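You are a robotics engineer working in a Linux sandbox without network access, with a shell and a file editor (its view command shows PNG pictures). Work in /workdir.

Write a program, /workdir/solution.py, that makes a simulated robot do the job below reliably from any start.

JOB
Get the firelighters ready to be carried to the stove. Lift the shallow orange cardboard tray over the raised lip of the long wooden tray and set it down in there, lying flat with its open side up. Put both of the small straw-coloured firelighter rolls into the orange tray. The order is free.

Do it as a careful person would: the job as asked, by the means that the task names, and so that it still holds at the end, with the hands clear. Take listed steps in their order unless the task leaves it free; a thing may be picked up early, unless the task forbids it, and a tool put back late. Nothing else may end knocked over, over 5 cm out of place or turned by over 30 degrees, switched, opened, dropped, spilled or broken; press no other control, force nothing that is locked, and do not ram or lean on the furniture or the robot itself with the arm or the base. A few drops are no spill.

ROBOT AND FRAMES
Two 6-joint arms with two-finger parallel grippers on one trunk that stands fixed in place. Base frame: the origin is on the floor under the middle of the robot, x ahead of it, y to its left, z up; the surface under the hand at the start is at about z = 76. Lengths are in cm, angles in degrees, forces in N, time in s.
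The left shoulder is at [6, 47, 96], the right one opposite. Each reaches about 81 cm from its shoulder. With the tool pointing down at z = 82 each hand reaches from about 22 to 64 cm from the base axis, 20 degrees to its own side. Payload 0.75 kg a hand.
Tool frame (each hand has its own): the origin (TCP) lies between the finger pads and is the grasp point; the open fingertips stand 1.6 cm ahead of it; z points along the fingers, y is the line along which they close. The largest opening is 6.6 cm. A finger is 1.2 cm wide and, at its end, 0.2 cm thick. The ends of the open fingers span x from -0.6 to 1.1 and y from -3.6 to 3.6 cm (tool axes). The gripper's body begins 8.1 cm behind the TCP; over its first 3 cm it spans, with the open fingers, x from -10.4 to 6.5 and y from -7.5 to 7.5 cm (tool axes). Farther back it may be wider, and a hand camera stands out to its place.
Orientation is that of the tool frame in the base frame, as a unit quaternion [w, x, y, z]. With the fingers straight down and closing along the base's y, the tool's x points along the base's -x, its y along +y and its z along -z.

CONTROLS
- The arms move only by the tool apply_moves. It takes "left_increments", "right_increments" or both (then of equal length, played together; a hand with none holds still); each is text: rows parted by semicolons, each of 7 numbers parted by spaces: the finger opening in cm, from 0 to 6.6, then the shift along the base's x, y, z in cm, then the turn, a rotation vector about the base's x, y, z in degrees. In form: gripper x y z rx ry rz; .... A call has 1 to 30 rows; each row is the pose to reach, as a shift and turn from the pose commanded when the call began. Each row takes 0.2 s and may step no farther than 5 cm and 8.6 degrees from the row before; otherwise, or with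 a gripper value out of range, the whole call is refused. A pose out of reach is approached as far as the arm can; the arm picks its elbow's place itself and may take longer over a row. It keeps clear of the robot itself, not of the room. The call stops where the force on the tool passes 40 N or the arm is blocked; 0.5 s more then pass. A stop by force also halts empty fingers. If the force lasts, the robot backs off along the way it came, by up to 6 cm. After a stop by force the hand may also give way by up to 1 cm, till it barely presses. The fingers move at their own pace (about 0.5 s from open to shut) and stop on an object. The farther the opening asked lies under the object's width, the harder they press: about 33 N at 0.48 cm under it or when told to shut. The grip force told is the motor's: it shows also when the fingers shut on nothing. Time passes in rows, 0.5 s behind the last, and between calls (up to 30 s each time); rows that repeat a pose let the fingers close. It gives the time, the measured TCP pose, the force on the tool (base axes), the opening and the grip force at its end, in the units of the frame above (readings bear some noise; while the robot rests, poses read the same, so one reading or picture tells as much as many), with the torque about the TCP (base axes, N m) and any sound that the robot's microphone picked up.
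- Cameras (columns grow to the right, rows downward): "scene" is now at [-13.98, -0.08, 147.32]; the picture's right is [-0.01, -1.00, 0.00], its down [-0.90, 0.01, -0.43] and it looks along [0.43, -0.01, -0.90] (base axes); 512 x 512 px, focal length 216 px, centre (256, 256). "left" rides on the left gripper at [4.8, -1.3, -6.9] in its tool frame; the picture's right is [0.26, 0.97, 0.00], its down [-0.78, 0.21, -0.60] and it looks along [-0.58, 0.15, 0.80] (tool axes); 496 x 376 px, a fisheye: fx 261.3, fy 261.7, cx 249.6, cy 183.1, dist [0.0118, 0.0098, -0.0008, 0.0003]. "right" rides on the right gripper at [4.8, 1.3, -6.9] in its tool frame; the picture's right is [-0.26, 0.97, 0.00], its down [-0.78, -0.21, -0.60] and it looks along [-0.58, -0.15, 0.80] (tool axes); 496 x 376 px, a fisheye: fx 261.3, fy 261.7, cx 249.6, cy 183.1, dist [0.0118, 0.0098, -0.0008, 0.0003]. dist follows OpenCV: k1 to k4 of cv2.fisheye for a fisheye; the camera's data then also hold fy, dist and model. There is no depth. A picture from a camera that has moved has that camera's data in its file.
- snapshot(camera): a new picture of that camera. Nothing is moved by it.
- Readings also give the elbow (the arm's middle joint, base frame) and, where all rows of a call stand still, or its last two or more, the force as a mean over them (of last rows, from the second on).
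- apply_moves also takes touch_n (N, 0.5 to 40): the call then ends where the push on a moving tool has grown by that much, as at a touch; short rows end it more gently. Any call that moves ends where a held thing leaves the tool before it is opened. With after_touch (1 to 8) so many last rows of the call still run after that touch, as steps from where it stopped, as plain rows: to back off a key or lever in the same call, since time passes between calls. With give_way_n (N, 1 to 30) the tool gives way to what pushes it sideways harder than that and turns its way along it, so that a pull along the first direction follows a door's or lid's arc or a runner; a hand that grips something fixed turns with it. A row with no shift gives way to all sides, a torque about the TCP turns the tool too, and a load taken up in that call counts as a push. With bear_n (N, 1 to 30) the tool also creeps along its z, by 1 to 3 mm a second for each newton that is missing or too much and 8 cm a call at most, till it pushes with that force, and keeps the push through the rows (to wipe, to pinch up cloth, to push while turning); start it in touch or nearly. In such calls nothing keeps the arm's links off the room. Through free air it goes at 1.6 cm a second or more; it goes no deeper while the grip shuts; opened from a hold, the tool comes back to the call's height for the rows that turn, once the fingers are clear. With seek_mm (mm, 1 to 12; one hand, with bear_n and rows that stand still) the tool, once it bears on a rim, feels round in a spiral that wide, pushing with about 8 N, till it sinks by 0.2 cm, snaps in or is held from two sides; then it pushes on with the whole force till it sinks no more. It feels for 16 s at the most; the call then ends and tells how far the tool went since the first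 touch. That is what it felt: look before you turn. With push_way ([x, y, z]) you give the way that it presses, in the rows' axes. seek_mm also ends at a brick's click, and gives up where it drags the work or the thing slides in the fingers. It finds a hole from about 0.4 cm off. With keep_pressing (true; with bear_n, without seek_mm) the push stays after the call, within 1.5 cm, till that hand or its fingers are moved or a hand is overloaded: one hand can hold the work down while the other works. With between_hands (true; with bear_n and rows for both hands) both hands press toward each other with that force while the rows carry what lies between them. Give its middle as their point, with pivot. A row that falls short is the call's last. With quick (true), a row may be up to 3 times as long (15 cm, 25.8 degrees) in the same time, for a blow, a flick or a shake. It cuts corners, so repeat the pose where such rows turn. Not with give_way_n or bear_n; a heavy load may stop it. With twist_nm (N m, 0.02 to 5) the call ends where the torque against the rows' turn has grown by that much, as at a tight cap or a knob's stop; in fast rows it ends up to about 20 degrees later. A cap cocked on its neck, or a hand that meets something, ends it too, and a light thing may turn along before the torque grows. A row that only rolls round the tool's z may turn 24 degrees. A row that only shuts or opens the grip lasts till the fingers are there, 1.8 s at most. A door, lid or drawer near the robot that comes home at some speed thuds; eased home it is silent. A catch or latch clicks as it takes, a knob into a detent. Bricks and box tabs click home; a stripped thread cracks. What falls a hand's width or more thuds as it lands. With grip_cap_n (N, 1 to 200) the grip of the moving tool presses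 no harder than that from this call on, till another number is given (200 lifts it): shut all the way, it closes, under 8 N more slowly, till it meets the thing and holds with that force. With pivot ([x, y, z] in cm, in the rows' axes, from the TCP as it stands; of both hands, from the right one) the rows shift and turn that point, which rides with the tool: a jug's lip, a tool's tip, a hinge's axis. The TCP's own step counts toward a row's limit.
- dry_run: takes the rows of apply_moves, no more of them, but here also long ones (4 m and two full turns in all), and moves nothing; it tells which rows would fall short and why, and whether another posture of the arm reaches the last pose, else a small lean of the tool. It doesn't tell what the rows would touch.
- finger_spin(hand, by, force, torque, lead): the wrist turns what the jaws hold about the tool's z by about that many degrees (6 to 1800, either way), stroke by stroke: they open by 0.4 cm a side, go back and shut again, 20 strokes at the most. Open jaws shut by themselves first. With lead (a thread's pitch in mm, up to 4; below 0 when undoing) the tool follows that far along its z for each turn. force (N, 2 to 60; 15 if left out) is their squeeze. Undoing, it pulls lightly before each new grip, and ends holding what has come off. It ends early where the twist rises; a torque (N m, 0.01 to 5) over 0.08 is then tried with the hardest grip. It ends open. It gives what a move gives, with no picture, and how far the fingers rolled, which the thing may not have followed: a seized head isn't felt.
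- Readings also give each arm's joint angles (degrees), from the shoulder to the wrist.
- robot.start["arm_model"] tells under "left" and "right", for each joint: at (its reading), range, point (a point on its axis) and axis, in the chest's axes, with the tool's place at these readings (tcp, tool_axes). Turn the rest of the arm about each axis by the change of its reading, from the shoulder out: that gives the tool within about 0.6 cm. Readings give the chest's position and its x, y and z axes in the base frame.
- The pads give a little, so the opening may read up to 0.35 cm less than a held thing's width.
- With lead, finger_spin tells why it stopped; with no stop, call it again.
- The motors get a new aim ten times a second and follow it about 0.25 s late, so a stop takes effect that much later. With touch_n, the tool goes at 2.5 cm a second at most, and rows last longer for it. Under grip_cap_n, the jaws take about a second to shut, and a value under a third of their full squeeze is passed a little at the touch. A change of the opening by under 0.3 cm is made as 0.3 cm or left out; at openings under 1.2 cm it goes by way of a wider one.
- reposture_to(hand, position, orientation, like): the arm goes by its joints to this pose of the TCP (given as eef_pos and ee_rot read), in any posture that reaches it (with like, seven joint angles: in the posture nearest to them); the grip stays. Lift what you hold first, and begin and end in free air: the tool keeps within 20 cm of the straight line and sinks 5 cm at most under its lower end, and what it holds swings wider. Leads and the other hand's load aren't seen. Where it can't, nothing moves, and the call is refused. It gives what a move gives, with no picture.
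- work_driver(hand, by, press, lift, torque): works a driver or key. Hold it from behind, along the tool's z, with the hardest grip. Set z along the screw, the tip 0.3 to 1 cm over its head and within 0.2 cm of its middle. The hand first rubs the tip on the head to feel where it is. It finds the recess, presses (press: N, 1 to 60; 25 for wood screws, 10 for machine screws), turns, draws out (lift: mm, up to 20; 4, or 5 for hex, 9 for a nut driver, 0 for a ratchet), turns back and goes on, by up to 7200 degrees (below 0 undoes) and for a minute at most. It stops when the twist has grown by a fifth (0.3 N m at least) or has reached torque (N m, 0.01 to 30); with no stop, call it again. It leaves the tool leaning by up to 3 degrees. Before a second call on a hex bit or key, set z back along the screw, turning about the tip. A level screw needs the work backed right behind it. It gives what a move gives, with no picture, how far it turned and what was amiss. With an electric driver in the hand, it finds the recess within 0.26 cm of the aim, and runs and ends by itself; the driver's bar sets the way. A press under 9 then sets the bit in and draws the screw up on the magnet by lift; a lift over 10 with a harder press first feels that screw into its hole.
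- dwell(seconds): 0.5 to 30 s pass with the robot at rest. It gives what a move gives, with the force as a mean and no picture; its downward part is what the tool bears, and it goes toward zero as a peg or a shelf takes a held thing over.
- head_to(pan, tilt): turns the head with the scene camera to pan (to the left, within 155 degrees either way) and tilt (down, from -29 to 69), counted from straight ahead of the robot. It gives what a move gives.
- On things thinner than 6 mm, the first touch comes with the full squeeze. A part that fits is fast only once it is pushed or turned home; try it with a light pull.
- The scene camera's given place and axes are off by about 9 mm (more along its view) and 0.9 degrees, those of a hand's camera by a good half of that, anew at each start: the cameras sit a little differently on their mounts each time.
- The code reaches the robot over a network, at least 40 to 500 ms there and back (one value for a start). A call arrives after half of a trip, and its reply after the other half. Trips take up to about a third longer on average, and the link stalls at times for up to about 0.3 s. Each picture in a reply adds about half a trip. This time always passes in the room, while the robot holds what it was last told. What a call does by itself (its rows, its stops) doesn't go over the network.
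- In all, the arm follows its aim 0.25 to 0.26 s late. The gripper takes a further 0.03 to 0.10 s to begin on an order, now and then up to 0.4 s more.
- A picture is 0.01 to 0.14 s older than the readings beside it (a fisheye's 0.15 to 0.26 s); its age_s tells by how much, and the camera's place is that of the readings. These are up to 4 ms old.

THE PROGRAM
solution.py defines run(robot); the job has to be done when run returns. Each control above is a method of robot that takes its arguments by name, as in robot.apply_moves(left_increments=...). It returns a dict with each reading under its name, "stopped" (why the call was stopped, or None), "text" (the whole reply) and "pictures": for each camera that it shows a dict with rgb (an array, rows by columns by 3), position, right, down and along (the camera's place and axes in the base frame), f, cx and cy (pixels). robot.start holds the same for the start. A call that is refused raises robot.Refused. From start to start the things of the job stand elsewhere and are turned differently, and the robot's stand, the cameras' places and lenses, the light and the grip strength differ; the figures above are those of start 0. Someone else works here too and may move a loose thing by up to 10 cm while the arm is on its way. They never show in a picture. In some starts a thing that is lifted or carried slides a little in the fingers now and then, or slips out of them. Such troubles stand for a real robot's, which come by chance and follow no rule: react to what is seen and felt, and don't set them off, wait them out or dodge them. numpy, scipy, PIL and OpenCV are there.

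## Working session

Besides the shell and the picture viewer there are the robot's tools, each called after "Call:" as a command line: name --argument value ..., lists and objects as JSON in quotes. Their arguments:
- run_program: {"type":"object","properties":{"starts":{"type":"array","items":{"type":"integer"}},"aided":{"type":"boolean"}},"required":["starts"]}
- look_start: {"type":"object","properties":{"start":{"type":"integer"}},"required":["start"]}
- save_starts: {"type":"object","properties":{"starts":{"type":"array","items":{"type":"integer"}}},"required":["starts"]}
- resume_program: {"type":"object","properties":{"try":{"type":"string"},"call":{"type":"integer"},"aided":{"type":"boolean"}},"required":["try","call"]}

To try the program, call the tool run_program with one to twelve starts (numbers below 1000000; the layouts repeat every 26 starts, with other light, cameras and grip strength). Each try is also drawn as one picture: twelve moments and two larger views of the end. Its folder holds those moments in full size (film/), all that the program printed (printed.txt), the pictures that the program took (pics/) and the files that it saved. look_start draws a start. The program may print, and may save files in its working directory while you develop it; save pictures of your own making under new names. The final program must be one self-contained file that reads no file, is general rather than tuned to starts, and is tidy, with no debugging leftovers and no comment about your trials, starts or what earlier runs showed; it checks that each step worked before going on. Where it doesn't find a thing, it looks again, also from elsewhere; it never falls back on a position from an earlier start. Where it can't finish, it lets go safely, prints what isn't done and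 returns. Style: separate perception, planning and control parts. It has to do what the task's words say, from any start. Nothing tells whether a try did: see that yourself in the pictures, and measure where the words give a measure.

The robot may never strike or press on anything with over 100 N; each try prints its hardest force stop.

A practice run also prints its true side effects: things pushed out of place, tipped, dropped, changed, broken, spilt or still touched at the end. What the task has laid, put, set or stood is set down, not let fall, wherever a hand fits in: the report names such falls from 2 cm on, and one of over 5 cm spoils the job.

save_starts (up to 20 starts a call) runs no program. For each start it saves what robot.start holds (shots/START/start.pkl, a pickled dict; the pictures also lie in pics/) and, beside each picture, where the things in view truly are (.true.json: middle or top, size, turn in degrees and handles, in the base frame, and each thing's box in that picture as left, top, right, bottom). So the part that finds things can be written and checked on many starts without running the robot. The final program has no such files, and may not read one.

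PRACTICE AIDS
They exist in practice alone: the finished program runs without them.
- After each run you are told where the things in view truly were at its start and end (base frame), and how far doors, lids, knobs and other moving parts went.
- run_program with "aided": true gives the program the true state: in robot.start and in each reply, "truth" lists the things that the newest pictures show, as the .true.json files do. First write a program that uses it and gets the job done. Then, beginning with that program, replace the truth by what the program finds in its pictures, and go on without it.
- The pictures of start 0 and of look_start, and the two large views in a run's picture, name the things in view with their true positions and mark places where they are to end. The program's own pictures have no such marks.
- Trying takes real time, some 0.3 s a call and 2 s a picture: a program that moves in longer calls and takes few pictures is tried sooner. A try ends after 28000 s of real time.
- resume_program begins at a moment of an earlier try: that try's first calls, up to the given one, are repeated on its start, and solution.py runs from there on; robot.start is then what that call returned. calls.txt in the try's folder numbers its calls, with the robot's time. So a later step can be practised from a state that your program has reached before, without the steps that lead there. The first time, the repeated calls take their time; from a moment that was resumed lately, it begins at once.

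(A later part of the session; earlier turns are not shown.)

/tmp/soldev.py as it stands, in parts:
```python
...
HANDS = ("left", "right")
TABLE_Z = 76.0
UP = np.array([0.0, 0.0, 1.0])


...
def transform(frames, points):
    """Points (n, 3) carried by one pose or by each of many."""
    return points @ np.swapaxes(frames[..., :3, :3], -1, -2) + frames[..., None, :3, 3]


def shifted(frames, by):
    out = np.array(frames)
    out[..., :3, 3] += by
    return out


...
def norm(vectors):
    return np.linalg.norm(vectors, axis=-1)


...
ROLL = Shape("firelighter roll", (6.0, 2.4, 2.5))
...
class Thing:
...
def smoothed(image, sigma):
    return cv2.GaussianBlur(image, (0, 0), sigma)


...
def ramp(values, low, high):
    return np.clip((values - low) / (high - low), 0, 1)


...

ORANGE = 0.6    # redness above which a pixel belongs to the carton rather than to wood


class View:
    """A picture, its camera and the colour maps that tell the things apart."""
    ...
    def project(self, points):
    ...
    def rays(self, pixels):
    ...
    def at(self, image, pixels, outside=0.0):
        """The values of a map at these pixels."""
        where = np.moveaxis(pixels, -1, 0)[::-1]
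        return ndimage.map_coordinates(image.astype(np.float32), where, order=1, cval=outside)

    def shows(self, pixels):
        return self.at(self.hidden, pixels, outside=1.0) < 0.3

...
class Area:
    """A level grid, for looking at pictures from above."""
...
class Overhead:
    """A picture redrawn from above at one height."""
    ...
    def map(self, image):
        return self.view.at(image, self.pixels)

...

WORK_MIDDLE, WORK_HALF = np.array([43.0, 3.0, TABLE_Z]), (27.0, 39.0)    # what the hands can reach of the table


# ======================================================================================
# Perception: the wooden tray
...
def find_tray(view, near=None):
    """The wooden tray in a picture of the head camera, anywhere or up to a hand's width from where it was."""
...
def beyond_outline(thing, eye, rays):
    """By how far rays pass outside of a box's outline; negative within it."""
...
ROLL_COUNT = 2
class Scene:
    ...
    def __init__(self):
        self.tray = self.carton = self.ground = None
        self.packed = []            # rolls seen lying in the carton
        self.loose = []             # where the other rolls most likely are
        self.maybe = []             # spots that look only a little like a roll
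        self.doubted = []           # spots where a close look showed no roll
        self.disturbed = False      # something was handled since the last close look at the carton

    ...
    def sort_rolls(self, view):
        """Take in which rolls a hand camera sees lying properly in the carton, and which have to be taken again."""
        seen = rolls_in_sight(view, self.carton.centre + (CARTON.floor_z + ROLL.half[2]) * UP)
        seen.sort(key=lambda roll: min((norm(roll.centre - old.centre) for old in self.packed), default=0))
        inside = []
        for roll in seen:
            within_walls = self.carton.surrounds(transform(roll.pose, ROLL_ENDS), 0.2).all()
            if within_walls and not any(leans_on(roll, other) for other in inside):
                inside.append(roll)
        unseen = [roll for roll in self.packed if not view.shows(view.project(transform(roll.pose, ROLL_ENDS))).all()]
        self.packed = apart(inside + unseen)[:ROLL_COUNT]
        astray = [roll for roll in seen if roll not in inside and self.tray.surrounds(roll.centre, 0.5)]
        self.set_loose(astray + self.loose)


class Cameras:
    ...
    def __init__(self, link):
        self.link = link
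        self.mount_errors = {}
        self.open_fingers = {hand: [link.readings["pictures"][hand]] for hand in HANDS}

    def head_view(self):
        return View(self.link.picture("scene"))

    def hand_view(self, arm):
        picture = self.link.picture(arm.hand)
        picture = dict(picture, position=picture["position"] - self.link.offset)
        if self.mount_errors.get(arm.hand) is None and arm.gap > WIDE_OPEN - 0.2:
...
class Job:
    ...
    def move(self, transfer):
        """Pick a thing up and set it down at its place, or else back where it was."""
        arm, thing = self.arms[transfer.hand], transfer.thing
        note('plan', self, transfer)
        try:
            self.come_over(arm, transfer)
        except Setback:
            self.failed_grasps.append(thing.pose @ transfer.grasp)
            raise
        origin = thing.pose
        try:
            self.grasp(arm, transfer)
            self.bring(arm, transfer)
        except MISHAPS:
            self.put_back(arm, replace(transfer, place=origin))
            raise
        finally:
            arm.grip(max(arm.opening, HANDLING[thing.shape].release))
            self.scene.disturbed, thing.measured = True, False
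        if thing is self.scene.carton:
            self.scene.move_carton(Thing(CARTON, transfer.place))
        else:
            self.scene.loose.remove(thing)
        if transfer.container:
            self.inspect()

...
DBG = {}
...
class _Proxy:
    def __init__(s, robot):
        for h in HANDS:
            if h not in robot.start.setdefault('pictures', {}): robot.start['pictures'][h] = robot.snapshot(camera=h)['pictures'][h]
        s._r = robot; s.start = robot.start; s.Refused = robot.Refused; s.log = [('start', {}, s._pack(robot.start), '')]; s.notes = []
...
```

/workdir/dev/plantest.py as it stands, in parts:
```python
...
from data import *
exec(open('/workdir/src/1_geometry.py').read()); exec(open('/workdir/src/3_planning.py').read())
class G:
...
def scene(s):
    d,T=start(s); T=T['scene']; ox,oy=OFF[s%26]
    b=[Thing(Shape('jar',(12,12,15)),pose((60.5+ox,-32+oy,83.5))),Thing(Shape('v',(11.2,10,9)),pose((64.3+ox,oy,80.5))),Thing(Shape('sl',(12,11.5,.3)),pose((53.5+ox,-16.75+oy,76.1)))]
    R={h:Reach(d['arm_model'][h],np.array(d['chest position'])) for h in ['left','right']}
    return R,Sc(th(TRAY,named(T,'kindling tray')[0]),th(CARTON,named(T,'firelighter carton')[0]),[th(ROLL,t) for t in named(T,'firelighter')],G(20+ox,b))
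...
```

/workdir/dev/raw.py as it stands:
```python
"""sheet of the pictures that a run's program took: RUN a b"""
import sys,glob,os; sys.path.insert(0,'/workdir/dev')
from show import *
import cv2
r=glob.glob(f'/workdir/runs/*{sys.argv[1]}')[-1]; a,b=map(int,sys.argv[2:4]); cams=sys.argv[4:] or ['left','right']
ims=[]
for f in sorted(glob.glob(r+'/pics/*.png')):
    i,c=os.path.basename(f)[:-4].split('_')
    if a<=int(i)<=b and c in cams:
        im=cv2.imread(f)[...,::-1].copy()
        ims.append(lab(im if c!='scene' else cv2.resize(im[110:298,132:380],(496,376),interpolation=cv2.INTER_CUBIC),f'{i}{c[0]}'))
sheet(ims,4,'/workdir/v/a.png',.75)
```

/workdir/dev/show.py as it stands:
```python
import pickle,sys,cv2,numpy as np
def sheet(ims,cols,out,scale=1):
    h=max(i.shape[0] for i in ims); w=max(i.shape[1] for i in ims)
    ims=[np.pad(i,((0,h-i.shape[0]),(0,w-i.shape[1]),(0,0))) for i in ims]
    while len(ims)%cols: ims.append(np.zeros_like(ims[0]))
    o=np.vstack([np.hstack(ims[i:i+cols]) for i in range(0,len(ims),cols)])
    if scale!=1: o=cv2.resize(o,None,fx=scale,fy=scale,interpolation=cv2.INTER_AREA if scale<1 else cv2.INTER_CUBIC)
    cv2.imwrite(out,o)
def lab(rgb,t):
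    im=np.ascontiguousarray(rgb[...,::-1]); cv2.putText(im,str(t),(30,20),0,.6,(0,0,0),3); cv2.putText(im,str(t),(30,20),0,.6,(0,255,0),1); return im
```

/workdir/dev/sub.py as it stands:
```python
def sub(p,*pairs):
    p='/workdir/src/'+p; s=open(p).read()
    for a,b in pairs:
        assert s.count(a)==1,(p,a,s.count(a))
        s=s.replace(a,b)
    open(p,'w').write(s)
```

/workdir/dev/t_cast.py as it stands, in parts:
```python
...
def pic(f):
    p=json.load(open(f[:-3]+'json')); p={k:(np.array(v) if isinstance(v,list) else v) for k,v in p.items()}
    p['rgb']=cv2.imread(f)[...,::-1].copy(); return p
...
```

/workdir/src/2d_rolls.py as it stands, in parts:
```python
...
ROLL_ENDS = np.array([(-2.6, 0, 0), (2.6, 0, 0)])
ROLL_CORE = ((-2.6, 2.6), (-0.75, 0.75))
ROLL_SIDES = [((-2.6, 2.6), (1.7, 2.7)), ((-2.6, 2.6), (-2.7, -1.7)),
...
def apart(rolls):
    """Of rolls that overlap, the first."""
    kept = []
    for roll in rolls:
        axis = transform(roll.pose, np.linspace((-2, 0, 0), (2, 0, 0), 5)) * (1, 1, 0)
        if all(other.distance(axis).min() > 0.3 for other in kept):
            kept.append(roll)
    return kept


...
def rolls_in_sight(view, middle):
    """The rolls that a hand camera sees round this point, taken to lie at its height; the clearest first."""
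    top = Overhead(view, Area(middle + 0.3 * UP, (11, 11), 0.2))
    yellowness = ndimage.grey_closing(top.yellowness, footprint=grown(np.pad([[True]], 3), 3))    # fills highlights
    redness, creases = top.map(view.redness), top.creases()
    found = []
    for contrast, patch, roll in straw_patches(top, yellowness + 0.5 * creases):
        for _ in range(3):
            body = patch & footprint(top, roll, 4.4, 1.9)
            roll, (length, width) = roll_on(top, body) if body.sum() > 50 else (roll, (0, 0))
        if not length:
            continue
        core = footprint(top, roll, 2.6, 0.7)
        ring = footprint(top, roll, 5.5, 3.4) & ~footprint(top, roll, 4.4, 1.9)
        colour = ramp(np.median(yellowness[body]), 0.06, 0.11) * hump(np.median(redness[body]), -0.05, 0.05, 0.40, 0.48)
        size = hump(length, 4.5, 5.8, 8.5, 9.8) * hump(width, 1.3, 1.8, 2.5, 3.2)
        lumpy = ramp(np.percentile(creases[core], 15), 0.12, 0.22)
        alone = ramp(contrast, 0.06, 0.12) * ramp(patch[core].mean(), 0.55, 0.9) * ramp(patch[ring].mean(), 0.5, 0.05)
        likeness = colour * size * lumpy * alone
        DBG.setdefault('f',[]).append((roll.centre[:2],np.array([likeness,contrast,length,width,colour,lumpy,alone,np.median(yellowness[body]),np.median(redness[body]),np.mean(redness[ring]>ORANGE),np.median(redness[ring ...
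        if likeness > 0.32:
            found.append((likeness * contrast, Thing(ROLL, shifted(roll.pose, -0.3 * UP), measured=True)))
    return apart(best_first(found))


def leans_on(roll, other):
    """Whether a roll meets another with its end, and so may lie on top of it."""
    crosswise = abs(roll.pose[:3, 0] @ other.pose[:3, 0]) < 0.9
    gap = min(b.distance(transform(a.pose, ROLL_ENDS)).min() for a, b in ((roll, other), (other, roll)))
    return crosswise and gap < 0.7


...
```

View /workdir/v/a.png

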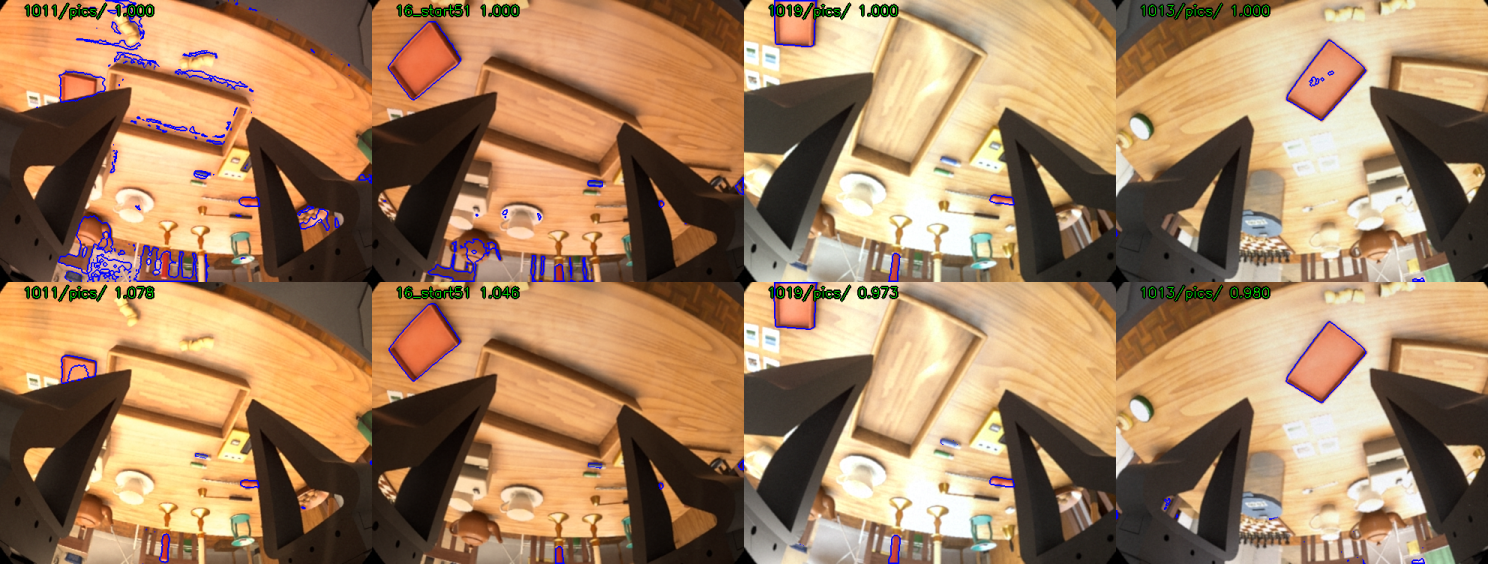

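```bash
cd /workdir && PYTHONPATH=dev python - <<'E'
from sub import sub
sub('2a_view.py',
('''

WORK_MIDDLE, WORK_HALF = np.array([43.0, 3.0, TABLE_Z]), (27.0, 39.0)    # what the hands can reach of the table
''','''

def measure_tint(picture):
    """The gain on green that takes a strong colour cast out of a camera, judged by the table's wood."""
    view = View(picture)
    top = Overhead(view, Area(WORK_MIDDLE, (14, 30), 0.5))
    red, green, blue = (top.map(channel) for channel in np.moveaxis(smoothed(view.rgb, 1.0), -1, 0))
    wood = top.seen & (red < 248) & (top.map(view.warmth) > 0.25) & (np.abs(top.map(view.redness) - WOOD) < 0.18)
    if wood.mean() < 0.05:
        return 1.0
    gain = np.median((red - WOOD * (red - blue + 8))[wood] / green[wood])
    return gain - np.clip(gain - 1, -0.02, 0.02)


def tinted(picture, gain):
    rgb = picture["rgb"].astype(np.float32)
    rgb[..., 1] *= 1 + (gain - 1) * ramp(rgb[..., 1], 255, 225)
    return dict(picture, rgb=rgb)
'''),
('''ORANGE = 0.6    # redness above which a pixel belongs to the carton rather than to wood
''','''WOOD = 0.475    # the table's redness
ORANGE = 0.6    # redness above which a pixel belongs to the carton rather than to wood
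'''))
sub('1_geometry.py',
('''UP = np.array([0.0, 0.0, 1.0])
''','''WORK_MIDDLE, WORK_HALF = np.array([43.0, 3.0, TABLE_Z]), (27.0, 39.0)    # what the hands can reach of the table
UP = np.array([0.0, 0.0, 1.0])
'''))
sub('2d_rolls.py',
('''        likeness = colour * size * lumpy * alone
''','''        on_orange = contrast > 0.15 and np.mean(redness[ring] > ORANGE) > 0.45 and np.median(redness[body]) < ORANGE
        likeness = size * alone * (1.0 if on_orange else colour * lumpy)
'''),
('''ROLL_CORE = (''','''ROLL_AXIS = np.linspace((-2, 0, 0), (2, 0, 0), 9)
ROLL_CORE = ('''),
('''transform(roll.pose, np.linspace((-2, 0, 0), (2, 0, 0), 5)) * (1, 1, 0)''','''transform(roll.pose, ROLL_AXIS) * (1, 1, 0)'''),
('''def leans_on(roll, other):''','''def spot_taken(view, roll, others):
    """Whether a roll's spot in the carton is hidden, or covered by something that is none of the other rolls."""
    pixels = view.project(transform(roll.pose, ROLL_AXIS))
    taken = ~view.shows(pixels) | (view.at(view.redness, pixels) < WOOD)
    for other in others:
        taken &= beyond_outline(other, view.eye, view.rays(pixels)) > 0.6
    return taken.mean() > 0.6


def leans_on(roll, other):'''))
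sub('2f_scene.py',
('''        seen.sort(key=lambda roll: min((norm(roll.centre - old.centre) for old in self.packed), default=0))
''','''        if self.packed:    # the roll that was laid first is the lower one
            seen.sort(key=lambda roll: norm(roll.centre - self.packed[0].centre))
'''),
('''        unseen = [roll for roll in self.packed if not view.shows(view.project(transform(roll.pose, ROLL_ENDS))).all()]
        self.packed = apart(inside + unseen)[:ROLL_COUNT]
''','''        self.packed = apart(inside + [roll for roll in self.packed if spot_taken(view, roll, seen)])[:ROLL_COUNT]
'''),
('''        self.packed = []            # rolls seen lying in the carton''','''        self.packed = []            # rolls that lie in the carton'''),
('''        self.open_fingers = {hand: [link.readings["pictures"][hand]] for hand in HANDS}

    def head_view(self):
        return View(self.link.picture("scene"))

    def hand_view(self, arm):
        picture = self.link.picture(arm.hand)
''','''        self.tints = {camera: measure_tint(picture) for camera, picture in link.readings["pictures"].items()}
        self.open_fingers = {hand: [link.readings["pictures"][hand]] for hand in HANDS}

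    def picture(self, camera):
        return tinted(self.link.picture(camera), self.tints[camera])

    def head_view(self):
        return View(self.picture("scene"))

    def hand_view(self, arm):
        picture = self.picture(arm.hand)
'''))
sub('5_job.py',
('''            self.scene.loose.remove(thing)
''','''            self.scene.loose.remove(thing)
            self.scene.packed += [Thing(ROLL, transfer.place)] if transfer.container else []
'''))
E
sed -i "s/for h in HANDS:\$/for h in (*HANDS, 'scene'):/" dev/logtail.py
python dev/build.py final && python dev/lint.py; python dev/build.py; cp solution.py /tmp/soldev.py
cat > /tmp/t.py <<'E'
import sys,json,cv2,numpy as np,glob; sys.path.insert(0,'/tmp'); sys.path.insert(0,'/workdir/dev')
import soldev as S
from t_cast import pic
np.set_printoptions(precision=2,suppress=True,linewidth=200)
d='/workdir/runs/016_start51/pics/'; g=S.measure_tint(pic(d+'000_left.png')); print(g)
for i,m in ((64,(29.1,.8,77.25)),(66,(29.1,.8,77.25)),(94,(29.3,-8.5,77.25)),(97,(29.3,-8.5,77.25)),(82,(48.5,12,78.4))):
    v=S.View(S.tinted(pic(f'{d}{i:03d}_left.png'),g)); S.DBG.clear()
    r=S.rolls_in_sight(v,np.array(m))
    for q,f in S.DBG.get('f',[]):
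        if f[0]>.05: print(i,q,f)
print(S.spot_taken(v,r[0],[]),S.spot_taken(v,r[0],r),S.spot_taken(v,S.Thing(S.ROLL,S.shifted(r[0].pose,(0,-3,0))),[]))
for f in sorted(glob.glob('/workdir/runs/016_start53/pics/*scene.png')):
    t=S.find_tray(S.View(pic(f))); print(f[-13:-10],t and t.centre,t and round(t.yaw))
E
python /tmp/t.py; awk '{printf "%s:%s ",$1,substr($4,1,4)}' runs/016_start53/calls.txt
```

```text
1784 lines
unused global run
undefined corner
undefined bit
1852 lines
1.0456077
64 [29.1  -0.58] [1.   0.13 8.05 2.22 1.   1.   1.   0.17 0.38 0.   0.5  0.05]
64 [29.13 -0.55] [1.   0.14 7.48 2.07 1.   1.   1.   0.18 0.38 0.   0.5  0.05]
64 [29.82 -7.57] [0.16 0.13 6.65 2.68 0.96 0.97 0.24 0.16 0.4  0.   0.51 0.06]
66 [29.19 -2.33] [0.53 0.1  8.41 2.24 1.   1.   0.53 0.13 0.39 0.   0.5  0.05]
66 [29.05 -0.57] [1.   0.12 7.75 2.22 1.   1.   1.   0.14 0.38 0.   0.5  0.05]
66 [29.7  -7.01] [0.36 0.11 7.22 2.62 0.63 1.   0.69 0.11 0.43 0.   0.5  0.06]
94 [ 28.9  -10.09] [1.   0.12 7.28 2.21 1.   1.   1.   0.16 0.38 0.   0.5  0.06]
97 [28.93 -9.86] [1.   0.12 7.59 2.22 1.   1.   1.   0.16 0.39 0.   0.5  0.06]
82 [49.14 15.06] [ 1.    0.28  7.33  2.26  1.    1.    1.    0.14  0.39  0.74  0.69 -0.16]
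True False False
000 [45.15 18.25 78.5 ] -95
005 [45.45 18.55 78.5 ] -95
021 [48.45 17.85 78.5 ] 84
024 [48.45 17.85 78.5 ] -96
027 [48.3 18.  78.5] 84
038 [48.3  17.85 78.5 ] 85
063 [48.45 17.85 78.5 ] 84
090 [48.45 17.85 78.5 ] 84
1:appl 2:appl 3:head 4:snap 5:appl 6:snap 7:appl 8:snap 9:appl 10:appl 11:appl 12:appl 13:snap 14:appl 15:snap 16:snap 17:appl 18:snap 19:snap 20:appl 21:snap 22:snap 23:appl 24:appl 25:snap 26:appl 27:appl 28:appl 29:snap 30:appl 31:snap 32:appl 33:appl 34:snap 35:appl 36:snap 37:appl 38:appl 39:appl 40:appl 41:snap 42:appl 43:snap 44:appl 45:appl 46:appl 47:appl 48:snap 49:appl 50:appl 51:snap 52:appl 53:snap 54:appl 55:snap 56:appl 57:appl 58:appl 59:appl 60:appl 61:snap 62:appl 63:snap 64:appl 65:snap 66:appl 67:appl 68:appl 69:appl 70:snap 71:appl 72:snap 
```

```bash
cd /workdir && python dev/raw.py 016_start53 4 21 left right scene
```

```text
(no output)
```

View /workdir/v/a.png

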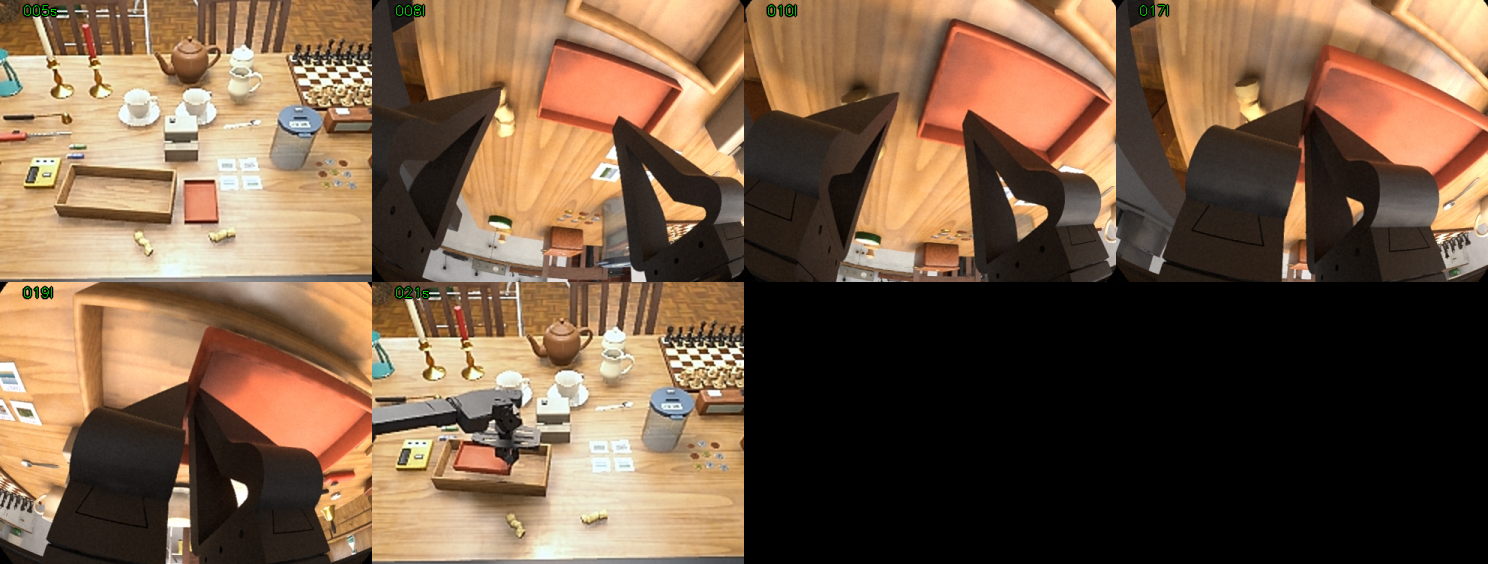

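Call:
run_program --starts '[1011,1019,1018,1013,1003,51,46,45]' --aided true

```text
start 1011: the program ran to its end; ended at 138 s after 77 calls; force stops 0; side effects: none; picture: runs/018_start1011/film.png
truly, at the start (base frame, cm): firelighter carton middle [47.2, -14.6, 77.0], turned -1.0 degrees; kindling tray middle [43.0, 9.0, 78.5], turned 90.0 degrees; firelighter middle [27.7, -4.4, 77.3], turned 46.0 degrees; firelighter middle [31.1, 10.6, 77.3], turned -63.0 degrees; photo slide middle [50.0, -23.5, 76.1], turned -90.0 degrees; photo slide middle [50.0, -30.0, 76.1], turned -89.0 degrees; photo slide middle [57.0, -23.5, 76.1], turned -92.0 degrees; photo slide middle [57.0, -30.0, 76.1], turned -87.0 degrees; money jar lid middle [59.9, -42.0, 89.8], turned to -0.0 degrees (shut 0.0, open 110.0); slide viewer middle [64.3, -10.0, 80.2], turned 90.0 degrees; money jar zero button middle [63.0, -42.0, 90.9], slid to -0.0 (shut 0.0, open 0.2); counting money jar middle [60.5, -42.0, 83.0], turned -90.0 degrees; coin middle [49.0, -51.0, 76.1], turned -30.0 degrees; coin middle [53.0, -51.0, 76.1], turned -30.0 degrees; battery tester button middle [52.0, 28.0, 78.4], slid to -0.0 (shut 0.0, open 0.2); coin middle [49.5, -54.6, 76.1], turned -30.0 degrees
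truly, at the end (base frame, cm): firelighter carton middle [41.8, 8.0, 77.8], turned 89.0 degrees; kindling tray middle [43.0, 9.0, 78.5], turned 90.0 degrees; firelighter middle [41.7, 12.0, 78.5], turned 177.0 degrees; firelighter middle [41.8, 4.9, 78.5], turned -151.0 degrees; money jar lid middle [59.9, -42.0, 89.8], turned to -0.0 degrees (shut 0.0, open 110.0); photo slide middle [50.0, -30.0, 76.1], turned -89.0 degrees; lantern crank middle [33.0, 66.0, 79.4], turned to 0.0 degrees (shut 0.0, open 360.0); coin middle [49.0, -51.0, 76.1], turned -30.0 degrees; photo slide middle [50.0, -23.5, 76.1], turned -90.0 degrees; coin middle [49.5, -54.6, 76.1], turned -30.0 degrees; nutcracker lever middle [55.0, 61.3, 92.8], turned to -0.0 degrees (shut 0.0, open 61.0); battery tester middle [54.0, 30.0, 77.3], turned -90.0 degrees; money jar zero button middle [63.0, -42.0, 90.9], slid to -0.0 (shut 0.0, open 0.2); tin of metal polish middle [31.0, -69.0, 77.1], turned -90.0 degrees; coin middle [48.5, -58.2, 76.1], turned -30.0 degrees; wind-up lantern middle [33.0, 73.0, 86.9], turned -90.0 degrees
truly, parts that move: money jar lid turns from 0 (shut) to 110 (open) degrees: -0 at the start, -0 to -0 on the way, -0 at the end; money jar zero button slides from 0 (shut) to 2 (open) mm: -0 at the start, -0 to -0 on the way, -0 at the end; battery tester button slides from 0 (shut) to 2 (open) mm: -0 at the start, -0 to -0 on the way, -0 at the end; lantern crank turns from 0 (shut) to 360 (open) degrees: 0 at the start, 0 to 0 on the way, 0 at the end; nutcracker lever turns from 0 (shut) to 61 (open) degrees: -0 at the start, -0 to -0 on the way, -0 at the end; slide viewer switch turns from 0 (shut) to 24 (open) degrees: -0 at the start, -0 to -0 on the way, -0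 at the end
Done: the orange tray lies in the wooden tray with both rolls in it.

start 1019: the program ran to its end; ended at 127 s after 74 calls; force stops 0; side effects: none; picture: runs/018_start1019/film.png
truly, at the start (base frame, cm): firelighter carton middle [38.9, -7.5, 77.0], turned -172.0 degrees; kindling tray middle [50.3, 17.9, 78.5], turned -4.0 degrees; firelighter middle [25.0, -2.4, 77.3], turned -135.0 degrees; firelighter middle [27.2, 7.8, 77.3], turned 3.0 degrees; battery tester button middle [52.0, 38.0, 78.4], slid to -0.0 (shut 0.0, open 0.2); battery tester middle [54.0, 40.0, 77.3], turned -90.0 degrees; rechargeable battery middle [61.0, 32.0, 76.7], turned 180.0 degrees; slide viewer switch middle [66.9, 2.5, 84.9], turned to -0.0 degrees (shut 0.0, open 24.0); photo slide middle [50.0, -13.5, 76.1], turned -90.0 degrees; photo slide middle [50.0, -20.0, 76.1], turned -89.0 degrees; rechargeable battery middle [65.0, 32.0, 76.7], turned 180.0 degrees; slide viewer middle [64.3, 0.0, 80.2], turned 90.0 degrees; money jar lid middle [59.9, -32.0, 89.8], turned to -0.0 degrees (shut 0.0, open 110.0); photo slide middle [57.0, -13.5, 76.1], turned -92.0 degrees; photo slide middle [57.0, -20.0, 76.1], turned -87.0 degrees; money jar zero button middle [63.0, -32.0, 90.9], slid to -0.0 (shut 0.0, open 0.2)
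truly, at the end (base frame, cm): firelighter carton middle [48.3, 19.0, 77.8], turned -177.0 degrees; kindling tray middle [50.3, 17.9, 78.5], turned -4.0 degrees; firelighter middle [45.6, 18.8, 78.5], turned -87.0 degrees; firelighter middle [51.2, 19.2, 78.5], turned -86.0 degrees; tin of metal polish middle [31.0, -59.0, 77.1], turned -90.0 degrees; coin middle [49.0, -41.0, 76.1], turned -30.0 degrees; battery tester button middle [52.0, 38.0, 78.4], slid to -0.0 (shut 0.0, open 0.2); coin middle [49.5, -44.6, 76.1], turned -30.0 degrees; coin middle [48.5, -48.2, 76.1], turned -30.0 degrees; money jar lid middle [59.9, -32.0, 89.8], turned to -0.0 degrees (shut 0.0, open 110.0); battery tester middle [54.0, 40.0, 77.3], turned -90.0 degrees; coin middle [53.0, -41.0, 76.1], turned -30.0 degrees; coin middle [53.8, -44.6, 76.1], turned -30.0 degrees; coin middle [52.9, -48.2, 76.1], turned -30.0 degrees; money jar zero button middle [63.0, -32.0, 90.9], slid to -0.0 (shut 0.0, open 0.2); photo slide middle [50.0, -20.0, 76.1], turned -89.0 degrees
truly, parts that move: battery tester button slides from 0 (shut) to 2 (open) mm: -0 at the start, -0 to -0 on the way, -0 at the end; slide viewer switch turns from 0 (shut) to 24 (open) degrees: -0 at the start, -0 to -0 on the way, -0 at the end; money jar lid turns from 0 (shut) to 110 (open) degrees: -0 at the start, -0 to -0 on the way, -0 at the end; money jar zero button slides from 0 (shut) to 2 (open) mm: -0 at the start, -0 to -0 on the way, -0 at the end; music box lid turns from 0 (shut) to 95 (open) degrees: -0 at the start, -0 to -0 on the way, -0 at the end
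Looking again: the orange tray is not where it was expected
Done: the orange tray lies in the wooden tray with both rolls in it.

start 1018: the program ran to its end; ended at 280 s after 166 calls; force stops 0; side effects: none; picture: runs/018_start1018/film.png
truly, at the start (base frame, cm): firelighter carton middle [44.7, -14.3, 77.0], turned 177.0 degrees; kindling tray middle [48.7, 12.5, 78.5], turned -90.0 degrees; firelighter middle [27.9, -9.9, 77.3], turned -176.0 degrees; firelighter middle [35.7, 17.4, 77.3], turned 105.0 degrees; photo slide middle [55.0, -18.5, 76.1], turned -90.0 degrees; photo slide middle [55.0, -25.0, 76.1], turned -89.0 degrees; money jar lid middle [64.9, -37.0, 89.8], turned to -0.0 degrees (shut 0.0, open 110.0); photo slide middle [62.0, -18.5, 76.1], turned -92.0 degrees; photo slide middle [62.0, -25.0, 76.1], turned -87.0 degrees; money jar zero button middle [68.0, -37.0, 90.9], slid to -0.0 (shut 0.0, open 0.2)
truly, at the end (base frame, cm): firelighter carton middle [47.0, 13.8, 77.8], turned -91.0 degrees; kindling tray middle [48.7, 12.5, 78.5], turned -90.0 degrees; firelighter middle [46.5, 10.5, 78.5], turned 178.0 degrees; firelighter middle [46.8, 16.1, 78.5], turned -3.0 degrees; tin of metal polish middle [36.0, -64.0, 77.1], turned -90.0 degrees; coin middle [54.0, -46.0, 76.1], turned -30.0 degrees; battery tester button middle [57.0, 33.0, 78.4], slid to -0.0 (shut 0.0, open 0.2); coin middle [54.5, -49.6, 76.1], turned -30.0 degrees; lantern crank middle [38.0, 71.0, 79.4], turned to 0.0 degrees (shut 0.0, open 360.0); coin middle [53.5, -53.2, 76.1], turned -30.0 degrees; money jar lid middle [64.9, -37.0, 89.8], turned to -0.0 degrees (shut 0.0, open 110.0); photo slide middle [55.0, -25.0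, 76.1], turned -89.0 degrees; battery tester middle [59.0, 35.0, 77.3], turned -90.0 degrees; coin middle [58.0, -46.0, 76.1], turned -30.0 degrees
truly, parts that move: money jar lid turns from 0 (shut) to 110 (open) degrees: -0 at the start, -0 to -0 on the way, -0 at the end; money jar zero button slides from 0 (shut) to 2 (open) mm: -0 at the start, -0 to -0 on the way, -0 at the end; battery tester button slides from 0 (shut) to 2 (open) mm: -0 at the start, -0 to -0 on the way, -0 at the end; lantern crank turns from 0 (shut) to 360 (open) degrees: 0 at the start, 0 to 0 on the way, 0 at the end; slide viewer switch turns from 0 (shut) to 24 (open) degrees: -0 at the start, -0 to -0 on the way, -0 at the end; lighter trigger slides from 0 (shut) to 4 (open) mm: -0 at the start, -0 to -0 on the way, -0 at the end
Looking again: the firelighter roll is not where it was expected
Looking again: the firelighter roll is not where it was expected
Looking again: the firelighter roll is not where it was expected
Looking again: the firelighter roll is not where it was expected
Looking again: the firelighter roll is not where it was expected
Done: the orange tray lies in the wooden tray with both rolls in it.

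start 1013: the program ran to its end; ended at 149 s after 86 calls; force stops 0; side effects: none; picture: runs/018_start1013/film.png
truly, at the start (base frame, cm): firelighter carton middle [40.8, -14.5, 77.0], turned -51.0 degrees; kindling tray middle [49.1, 12.1, 78.5], turned -102.0 degrees; firelighter middle [29.3, -8.5, 77.3], turned -97.0 degrees; firelighter middle [29.1, 0.8, 77.3], turned 99.0 degrees; photo slide middle [55.0, -18.5, 76.1], turned -90.0 degrees; photo slide middle [55.0, -25.0, 76.1], turned -89.0 degrees; photo slide middle [62.0, -18.5, 76.1], turned -92.0 degrees; money jar lid middle [64.9, -37.0, 89.8], turned to -0.0 degrees (shut 0.0, open 110.0); photo slide middle [62.0, -25.0, 76.1], turned -87.0 degrees; money jar zero button middle [68.0, -37.0, 90.9], slid to -0.0 (shut 0.0, open 0.2)
truly, at the end (base frame, cm): firelighter carton middle [47.2, 12.0, 77.8], turned -104.0 degrees; kindling tray middle [49.1, 12.1, 78.5], turned -102.0 degrees; firelighter middle [46.0, 9.3, 78.5], turned -15.0 degrees; firelighter middle [47.5, 14.9, 78.5], turned 166.0 degrees; tin of metal polish middle [36.0, -64.0, 77.1], turned -90.0 degrees; coin middle [54.0, -46.0, 76.1], turned -30.0 degrees; battery tester button middle [57.0, 33.0, 78.4], slid to -0.0 (shut 0.0, open 0.2); coin middle [54.6, -49.6, 76.1], turned -30.0 degrees; lantern crank middle [38.0, 71.1, 79.4], turned to 0.0 degrees (shut 0.0, open 360.0); coin middle [53.6, -53.2, 76.1], turned -30.0 degrees; money jar lid middle [64.9, -37.0, 89.8], turned to -0.0 degrees (shut 0.0, open 110.0); photo slide middle [55.0, -25.0, 76.1], turned -89.0 degrees; battery tester middle [59.0, 35.0, 77.3], turned -90.0 degrees; coin middle [58.1, -46.0, 76.1], turned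 -30.0 degrees
truly, parts that move: money jar lid turns from 0 (shut) to 110 (open) degrees: -0 at the start, -0 to -0 on the way, -0 at the end; money jar zero button slides from 0 (shut) to 2 (open) mm: -0 at the start, -0 to -0 on the way, -0 at the end; battery tester button slides from 0 (shut) to 2 (open) mm: -0 at the start, -0 to -0 on the way, -0 at the end; lantern crank turns from 0 (shut) to 360 (open) degrees: 0 at the start, 0 to 0 on the way, 0 at the end; slide viewer switch turns from 0 (shut) to 24 (open) degrees: -0 at the start, -0 to -0 on the way, -0 at the end; lighter trigger slides from 0 (shut) to 4 (open) mm: -0 at the start, -0 to -0 on the way, -0 at the end
Done: the orange tray lies in the wooden tray with both rolls in it.

start 1003: the program ran to its end; ended at 134 s after 67 calls; force stops 0; side effects: none; picture: runs/018_start1003/film.png
truly, at the start (base frame, cm): firelighter carton middle [33.9, -12.7, 77.0], turned 46.0 degrees; kindling tray middle [44.5, 17.7, 78.5], turned -89.0 degrees; firelighter middle [29.7, 5.9, 77.3], turned -26.0 degrees; firelighter middle [30.9, 12.4, 77.3], turned -143.0 degrees; battery tester button middle [52.0, 38.0, 78.4], slid to -0.0 (shut 0.0, open 0.2); photo slide middle [50.0, -13.5, 76.1], turned -90.0 degrees; battery tester middle [54.0, 40.0, 77.3], turned -90.0 degrees; photo slide middle [50.0, -20.0, 76.1], turned -89.0 degrees; rechargeable battery middle [61.0, 32.0, 76.7], turned 180.0 degrees; money jar lid middle [59.9, -32.0, 89.8], turned to -0.0 degrees (shut 0.0, open 110.0); rechargeable battery middle [65.0, 32.0, 76.7], turned 180.0 degrees; photo slide middle [57.0, -13.5, 76.1], turned -92.0 degrees; money jar zero button middle [63.0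, -32.0, 90.9], slid to -0.0 (shut 0.0, open 0.2); photo slide middle [57.0, -20.0, 76.1], turned -87.0 degrees; slide viewer middle [64.3, 0.0, 80.2], turned 90.0 degrees; counting money jar middle [60.5, -32.0, 83.0], turned -90.0 degrees
truly, at the end (base frame, cm): firelighter carton middle [44.0, 17.9, 77.8], turned 93.0 degrees; kindling tray middle [44.5, 17.7, 78.5], turned -89.0 degrees; firelighter middle [44.4, 20.8, 78.5], turned 1.0 degrees; firelighter middle [44.3, 15.1, 78.5], turned 3.0 degrees; tin of metal polish middle [31.0, -59.0, 77.1], turned -90.0 degrees; coin middle [49.0, -41.0, 76.1], turned -30.0 degrees; coin middle [49.5, -44.6, 76.1], turned -30.0 degrees; coin middle [48.5, -48.2, 76.1], turned -30.0 degrees; money jar lid middle [59.9, -32.0, 89.8], turned to -0.0 degrees (shut 0.0, open 110.0); coin middle [53.0, -41.0, 76.1], turned -30.0 degrees; battery tester middle [54.0, 40.0, 77.3], turned -90.0 degrees; coin middle [53.8, -44.6, 76.1], turned -30.0 degrees; coin middle [52.9, -48.2, 76.1], turned -30.0 degrees; money jar zero button middle [63.0, -32.0, 90.9], slid to -0.0 (shut 0.0, open 0.2); photo slide middle [50.0, -20.0, 76.1], turned -89.0 degrees; counting money jar middle [60.5, -32.0, 83.0], turned -90.0 degrees
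truly, parts that move: battery tester button slides from 0 (shut) to 2 (open) mm: -0 at the start, -0 to -0 on the way, -0 at the end; money jar lid turns from 0 (shut) to 110 (open) degrees: -0 at the start, -0 to -0 on the way, -0 at the end; money jar zero button slides from 0 (shut) to 2 (open) mm: -0 at the start, -0 to -0 on the way, -0 at the end; music box lid turns from 0 (shut) to 95 (open) degrees: -0 at the start, -0 to -0 on the way, -0 at the end; slide viewer switch turns from 0 (shut) to 24 (open) degrees: -0 at the start, -0 to -0 on the way, -0 at the end; lighter trigger slides from 0 (shut) to 4 (open) mm: -0 at the start, -0 to -0 on the way, -0 at the end
Done: the orange tray lies in the wooden tray with both rolls in it.

start 51: the program ran to its end; ended at 155 s after 88 calls; force stops 0; side effects: none; picture: runs/018_start51/film.png
truly, at the start (base frame, cm): firelighter carton middle [40.8, -14.5, 77.0], turned -51.0 degrees; kindling tray middle [49.1, 12.1, 78.5], turned -102.0 degrees; firelighter middle [29.3, -8.5, 77.3], turned -97.0 degrees; firelighter middle [29.1, 0.8, 77.3], turned 99.0 degrees; money jar lid middle [64.9, -37.0, 89.8], turned to -0.0 degrees (shut 0.0, open 110.0); photo slide middle [55.0, -25.0, 76.1], turned -89.0 degrees; money jar zero button middle [68.0, -37.0, 90.9], slid to -0.0 (shut 0.0, open 0.2); photo slide middle [55.0, -18.5, 76.1], turned -90.0 degrees; counting money jar middle [65.5, -37.0, 83.0], turned -90.0 degrees; photo slide middle [62.0, -25.0, 76.1], turned -87.0 degrees; coin middle [54.0, -46.0, 76.1], turned -30.0 degrees; photo slide middle [62.0, -18.5, 76.1], turned -92.0 degrees; coin middle [58.0, -46.0, 76.1], turned -30.0 degrees; coin middle [54.5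, -49.6, 76.1], turned -30.0 degrees; coin middle [62.1, -46.0, 76.1], turned -30.0 degrees; coin middle [58.8, -49.6, 76.1], turned -30.0 degrees
truly, at the end (base frame, cm): firelighter carton middle [47.2, 13.0, 77.8], turned -104.0 degrees; kindling tray middle [49.1, 12.1, 78.5], turned -102.0 degrees; firelighter middle [46.1, 10.4, 78.5], turned -16.0 degrees; firelighter middle [47.9, 15.9, 78.5], turned 166.0 degrees; tin of metal polish middle [36.0, -64.0, 77.1], turned -90.0 degrees; coin middle [54.0, -46.0, 76.1], turned -30.0 degrees; battery tester button middle [57.0, 33.0, 78.4], slid to -0.0 (shut 0.0, open 0.2); coin middle [54.5, -49.6, 76.1], turned -30.0 degrees; coin middle [53.5, -53.2, 76.1], turned -30.0 degrees; lantern crank middle [38.0, 71.0, 79.4], turned to 0.0 degrees (shut 0.0, open 360.0); money jar lid middle [64.9, -37.0, 89.8], turned to -0.0 degrees (shut 0.0, open 110.0); photo slide middle [55.0, -25.0, 76.1], turned -89.0 degrees; battery tester middle [59.0, 35.0, 77.3], turned -90.0 degrees; coin middle [58.0, -46.0, 76.1], turned -30.0 degrees
truly, parts that move: money jar lid turns from 0 (shut) to 110 (open) degrees: -0 at the start, -0 to -0 on the way, -0 at the end; money jar zero button slides from 0 (shut) to 2 (open) mm: -0 at the start, -0 to -0 on the way, -0 at the end; lantern crank turns from 0 (shut) to 360 (open) degrees: 0 at the start, 0 to 0 on the way, 0 at the end; slide viewer switch turns from 0 (shut) to 24 (open) degrees: -0 at the start, -0 to -0 on the way, -0 at the end; lighter trigger slides from 0 (shut) to 4 (open) mm: -0 at the start, -0 to -0 on the way, -0 at the end; battery tester button slides from 0 (shut) to 2 (open) mm: -0 at the start, -0 to -0 on the way, -0 at the end
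Done: the orange tray lies in the wooden tray with both rolls in it.

start 46: the program ran to its end; ended at 234 s after 111 calls; force stops 0; side effects: none; picture: runs/018_start46/film.png
truly, at the start (base frame, cm): firelighter carton middle [46.2, -15.5, 77.0], turned 84.0 degrees; kindling tray middle [45.6, 15.5, 78.5], turned 13.0 degrees; firelighter middle [33.7, -13.0, 77.3], turned 15.0 degrees; firelighter middle [28.4, -1.6, 77.3], turned -126.0 degrees; photo slide middle [55.0, -18.5, 76.1], turned -90.0 degrees; photo slide middle [55.0, -25.0, 76.1], turned -89.0 degrees; photo slide middle [62.0, -18.5, 76.1], turned -92.0 degrees; money jar lid middle [64.9, -37.0, 89.8], turned to -0.0 degrees (shut 0.0, open 110.0); photo slide middle [62.0, -25.0, 76.1], turned -87.0 degrees; money jar zero button middle [68.0, -37.0, 90.9], slid to -0.0 (shut 0.0, open 0.2); counting money jar middle [65.5, -37.0, 83.0], turned -90.0 degrees; battery tester button middle [57.0, 33.0, 78.4], slid to -0.0 (shut 0.0, open 0.2); slide viewer middle [69.3, -5.0, 80.2], turned 90.0 degrees; slide viewer switch middle [71.9, -2.5, 84.9], turned to -0.0 degrees (shut 0.0, open 24.0); battery tester middle [59.0, 35.0, 77.3], turned -90.0 degrees; rechargeable battery middle [66.0, 27.0, 76.7], turned -180.0 degrees
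truly, at the end (base frame, cm): firelighter carton middle [44.3, 16.0, 77.8], turned 8.0 degrees; kindling tray middle [45.6, 15.5, 78.5], turned 13.0 degrees; firelighter middle [41.1, 15.4, 78.5], turned 97.0 degrees; firelighter middle [47.0, 15.9, 78.5], turned -83.0 degrees; tin of metal polish middle [36.0, -64.0, 77.1], turned -90.0 degrees; coin middle [54.0, -46.0, 76.1], turned -30.0 degrees; battery tester button middle [57.0, 33.0, 78.4], slid to -0.0 (shut 0.0, open 0.2); coin middle [54.6, -49.6, 76.1], turned -30.0 degrees; coin middle [53.6, -53.2, 76.1], turned -30.0 degrees; money jar lid middle [64.9, -37.0, 89.8], turned to -0.0 degrees (shut 0.0, open 110.0); photo slide middle [55.0, -25.0, 76.1], turned -89.0 degrees; lantern crank middle [38.0, 71.1, 79.4], turned to 0.0 degrees (shut 0.0, open 360.0); battery tester middle [59.0, 35.0, 77.3], turned -90.0 degrees; coin middle [58.1, -46.0, 76.1], turned -30.0 degrees
truly, parts that move: money jar lid turns from 0 (shut) to 110 (open) degrees: -0 at the start, -0 to -0 on the way, -0 at the end; money jar zero button slides from 0 (shut) to 2 (open) mm: -0 at the start, -0 to -0 on the way, -0 at the end; battery tester button slides from 0 (shut) to 2 (open) mm: -0 at the start, -0 to -0 on the way, -0 at the end; slide viewer switch turns from 0 (shut) to 24 (open) degrees: -0 at the start, -0 to -0 on the way, -0 at the end; lantern crank turns from 0 (shut) to 360 (open) degrees: 0 at the start, 0 to 0 on the way, 0 at the end
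Done: the orange tray lies in the wooden tray with both rolls in it.

start 45: the program ran to its end; ended at 222 s after 131 calls; force stops 0; side effects: none; picture: runs/018_start45/film.png
truly, at the start (base frame, cm): firelighter carton middle [55.0, 0.8, 77.0], turned -40.0 degrees; kindling tray middle [46.7, 21.8, 78.5], turned -177.0 degrees; firelighter middle [41.7, -15.7, 77.3], turned -179.0 degrees; firelighter middle [43.3, 2.2, 77.3], turned -90.0 degrees; battery tester button middle [67.0, 33.0, 78.4], slid to -0.0 (shut 0.0, open 0.2); battery tester middle [69.0, 35.0, 77.3], turned -90.0 degrees
truly, at the end (base frame, cm): firelighter carton middle [45.9, 22.9, 77.8], turned 7.0 degrees; kindling tray middle [46.7, 21.8, 78.5], turned -177.0 degrees; firelighter middle [42.1, 22.2, 78.5], turned 96.0 degrees; firelighter middle [48.0, 23.2, 78.5], turned -82.0 degrees; tin of metal polish middle [46.0, -64.0, 77.1], turned -90.0 degrees
truly, parts that move: battery tester button slides from 0 (shut) to 2 (open) mm: -0 at the start, -0 to -0 on the way, -0 at the end; money jar lid turns from 0 (shut) to 110 (open) degrees: -0 at the start, -0 to -0 on the way, -0 at the end; slide viewer switch turns from 0 (shut) to 24 (open) degrees: -0 at the start, -0 to -0 on the way, -0 at the end; money jar zero button slides from 0 (shut) to 2 (open) mm: -0 at the start, -0 to -0 on the way, -0 at the end
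Looking again: the orange tray is not where it was expected
Looking again: the firelighter roll is not where it was expected
Done: the orange tray lies in the wooden tray with both rolls in it.
```

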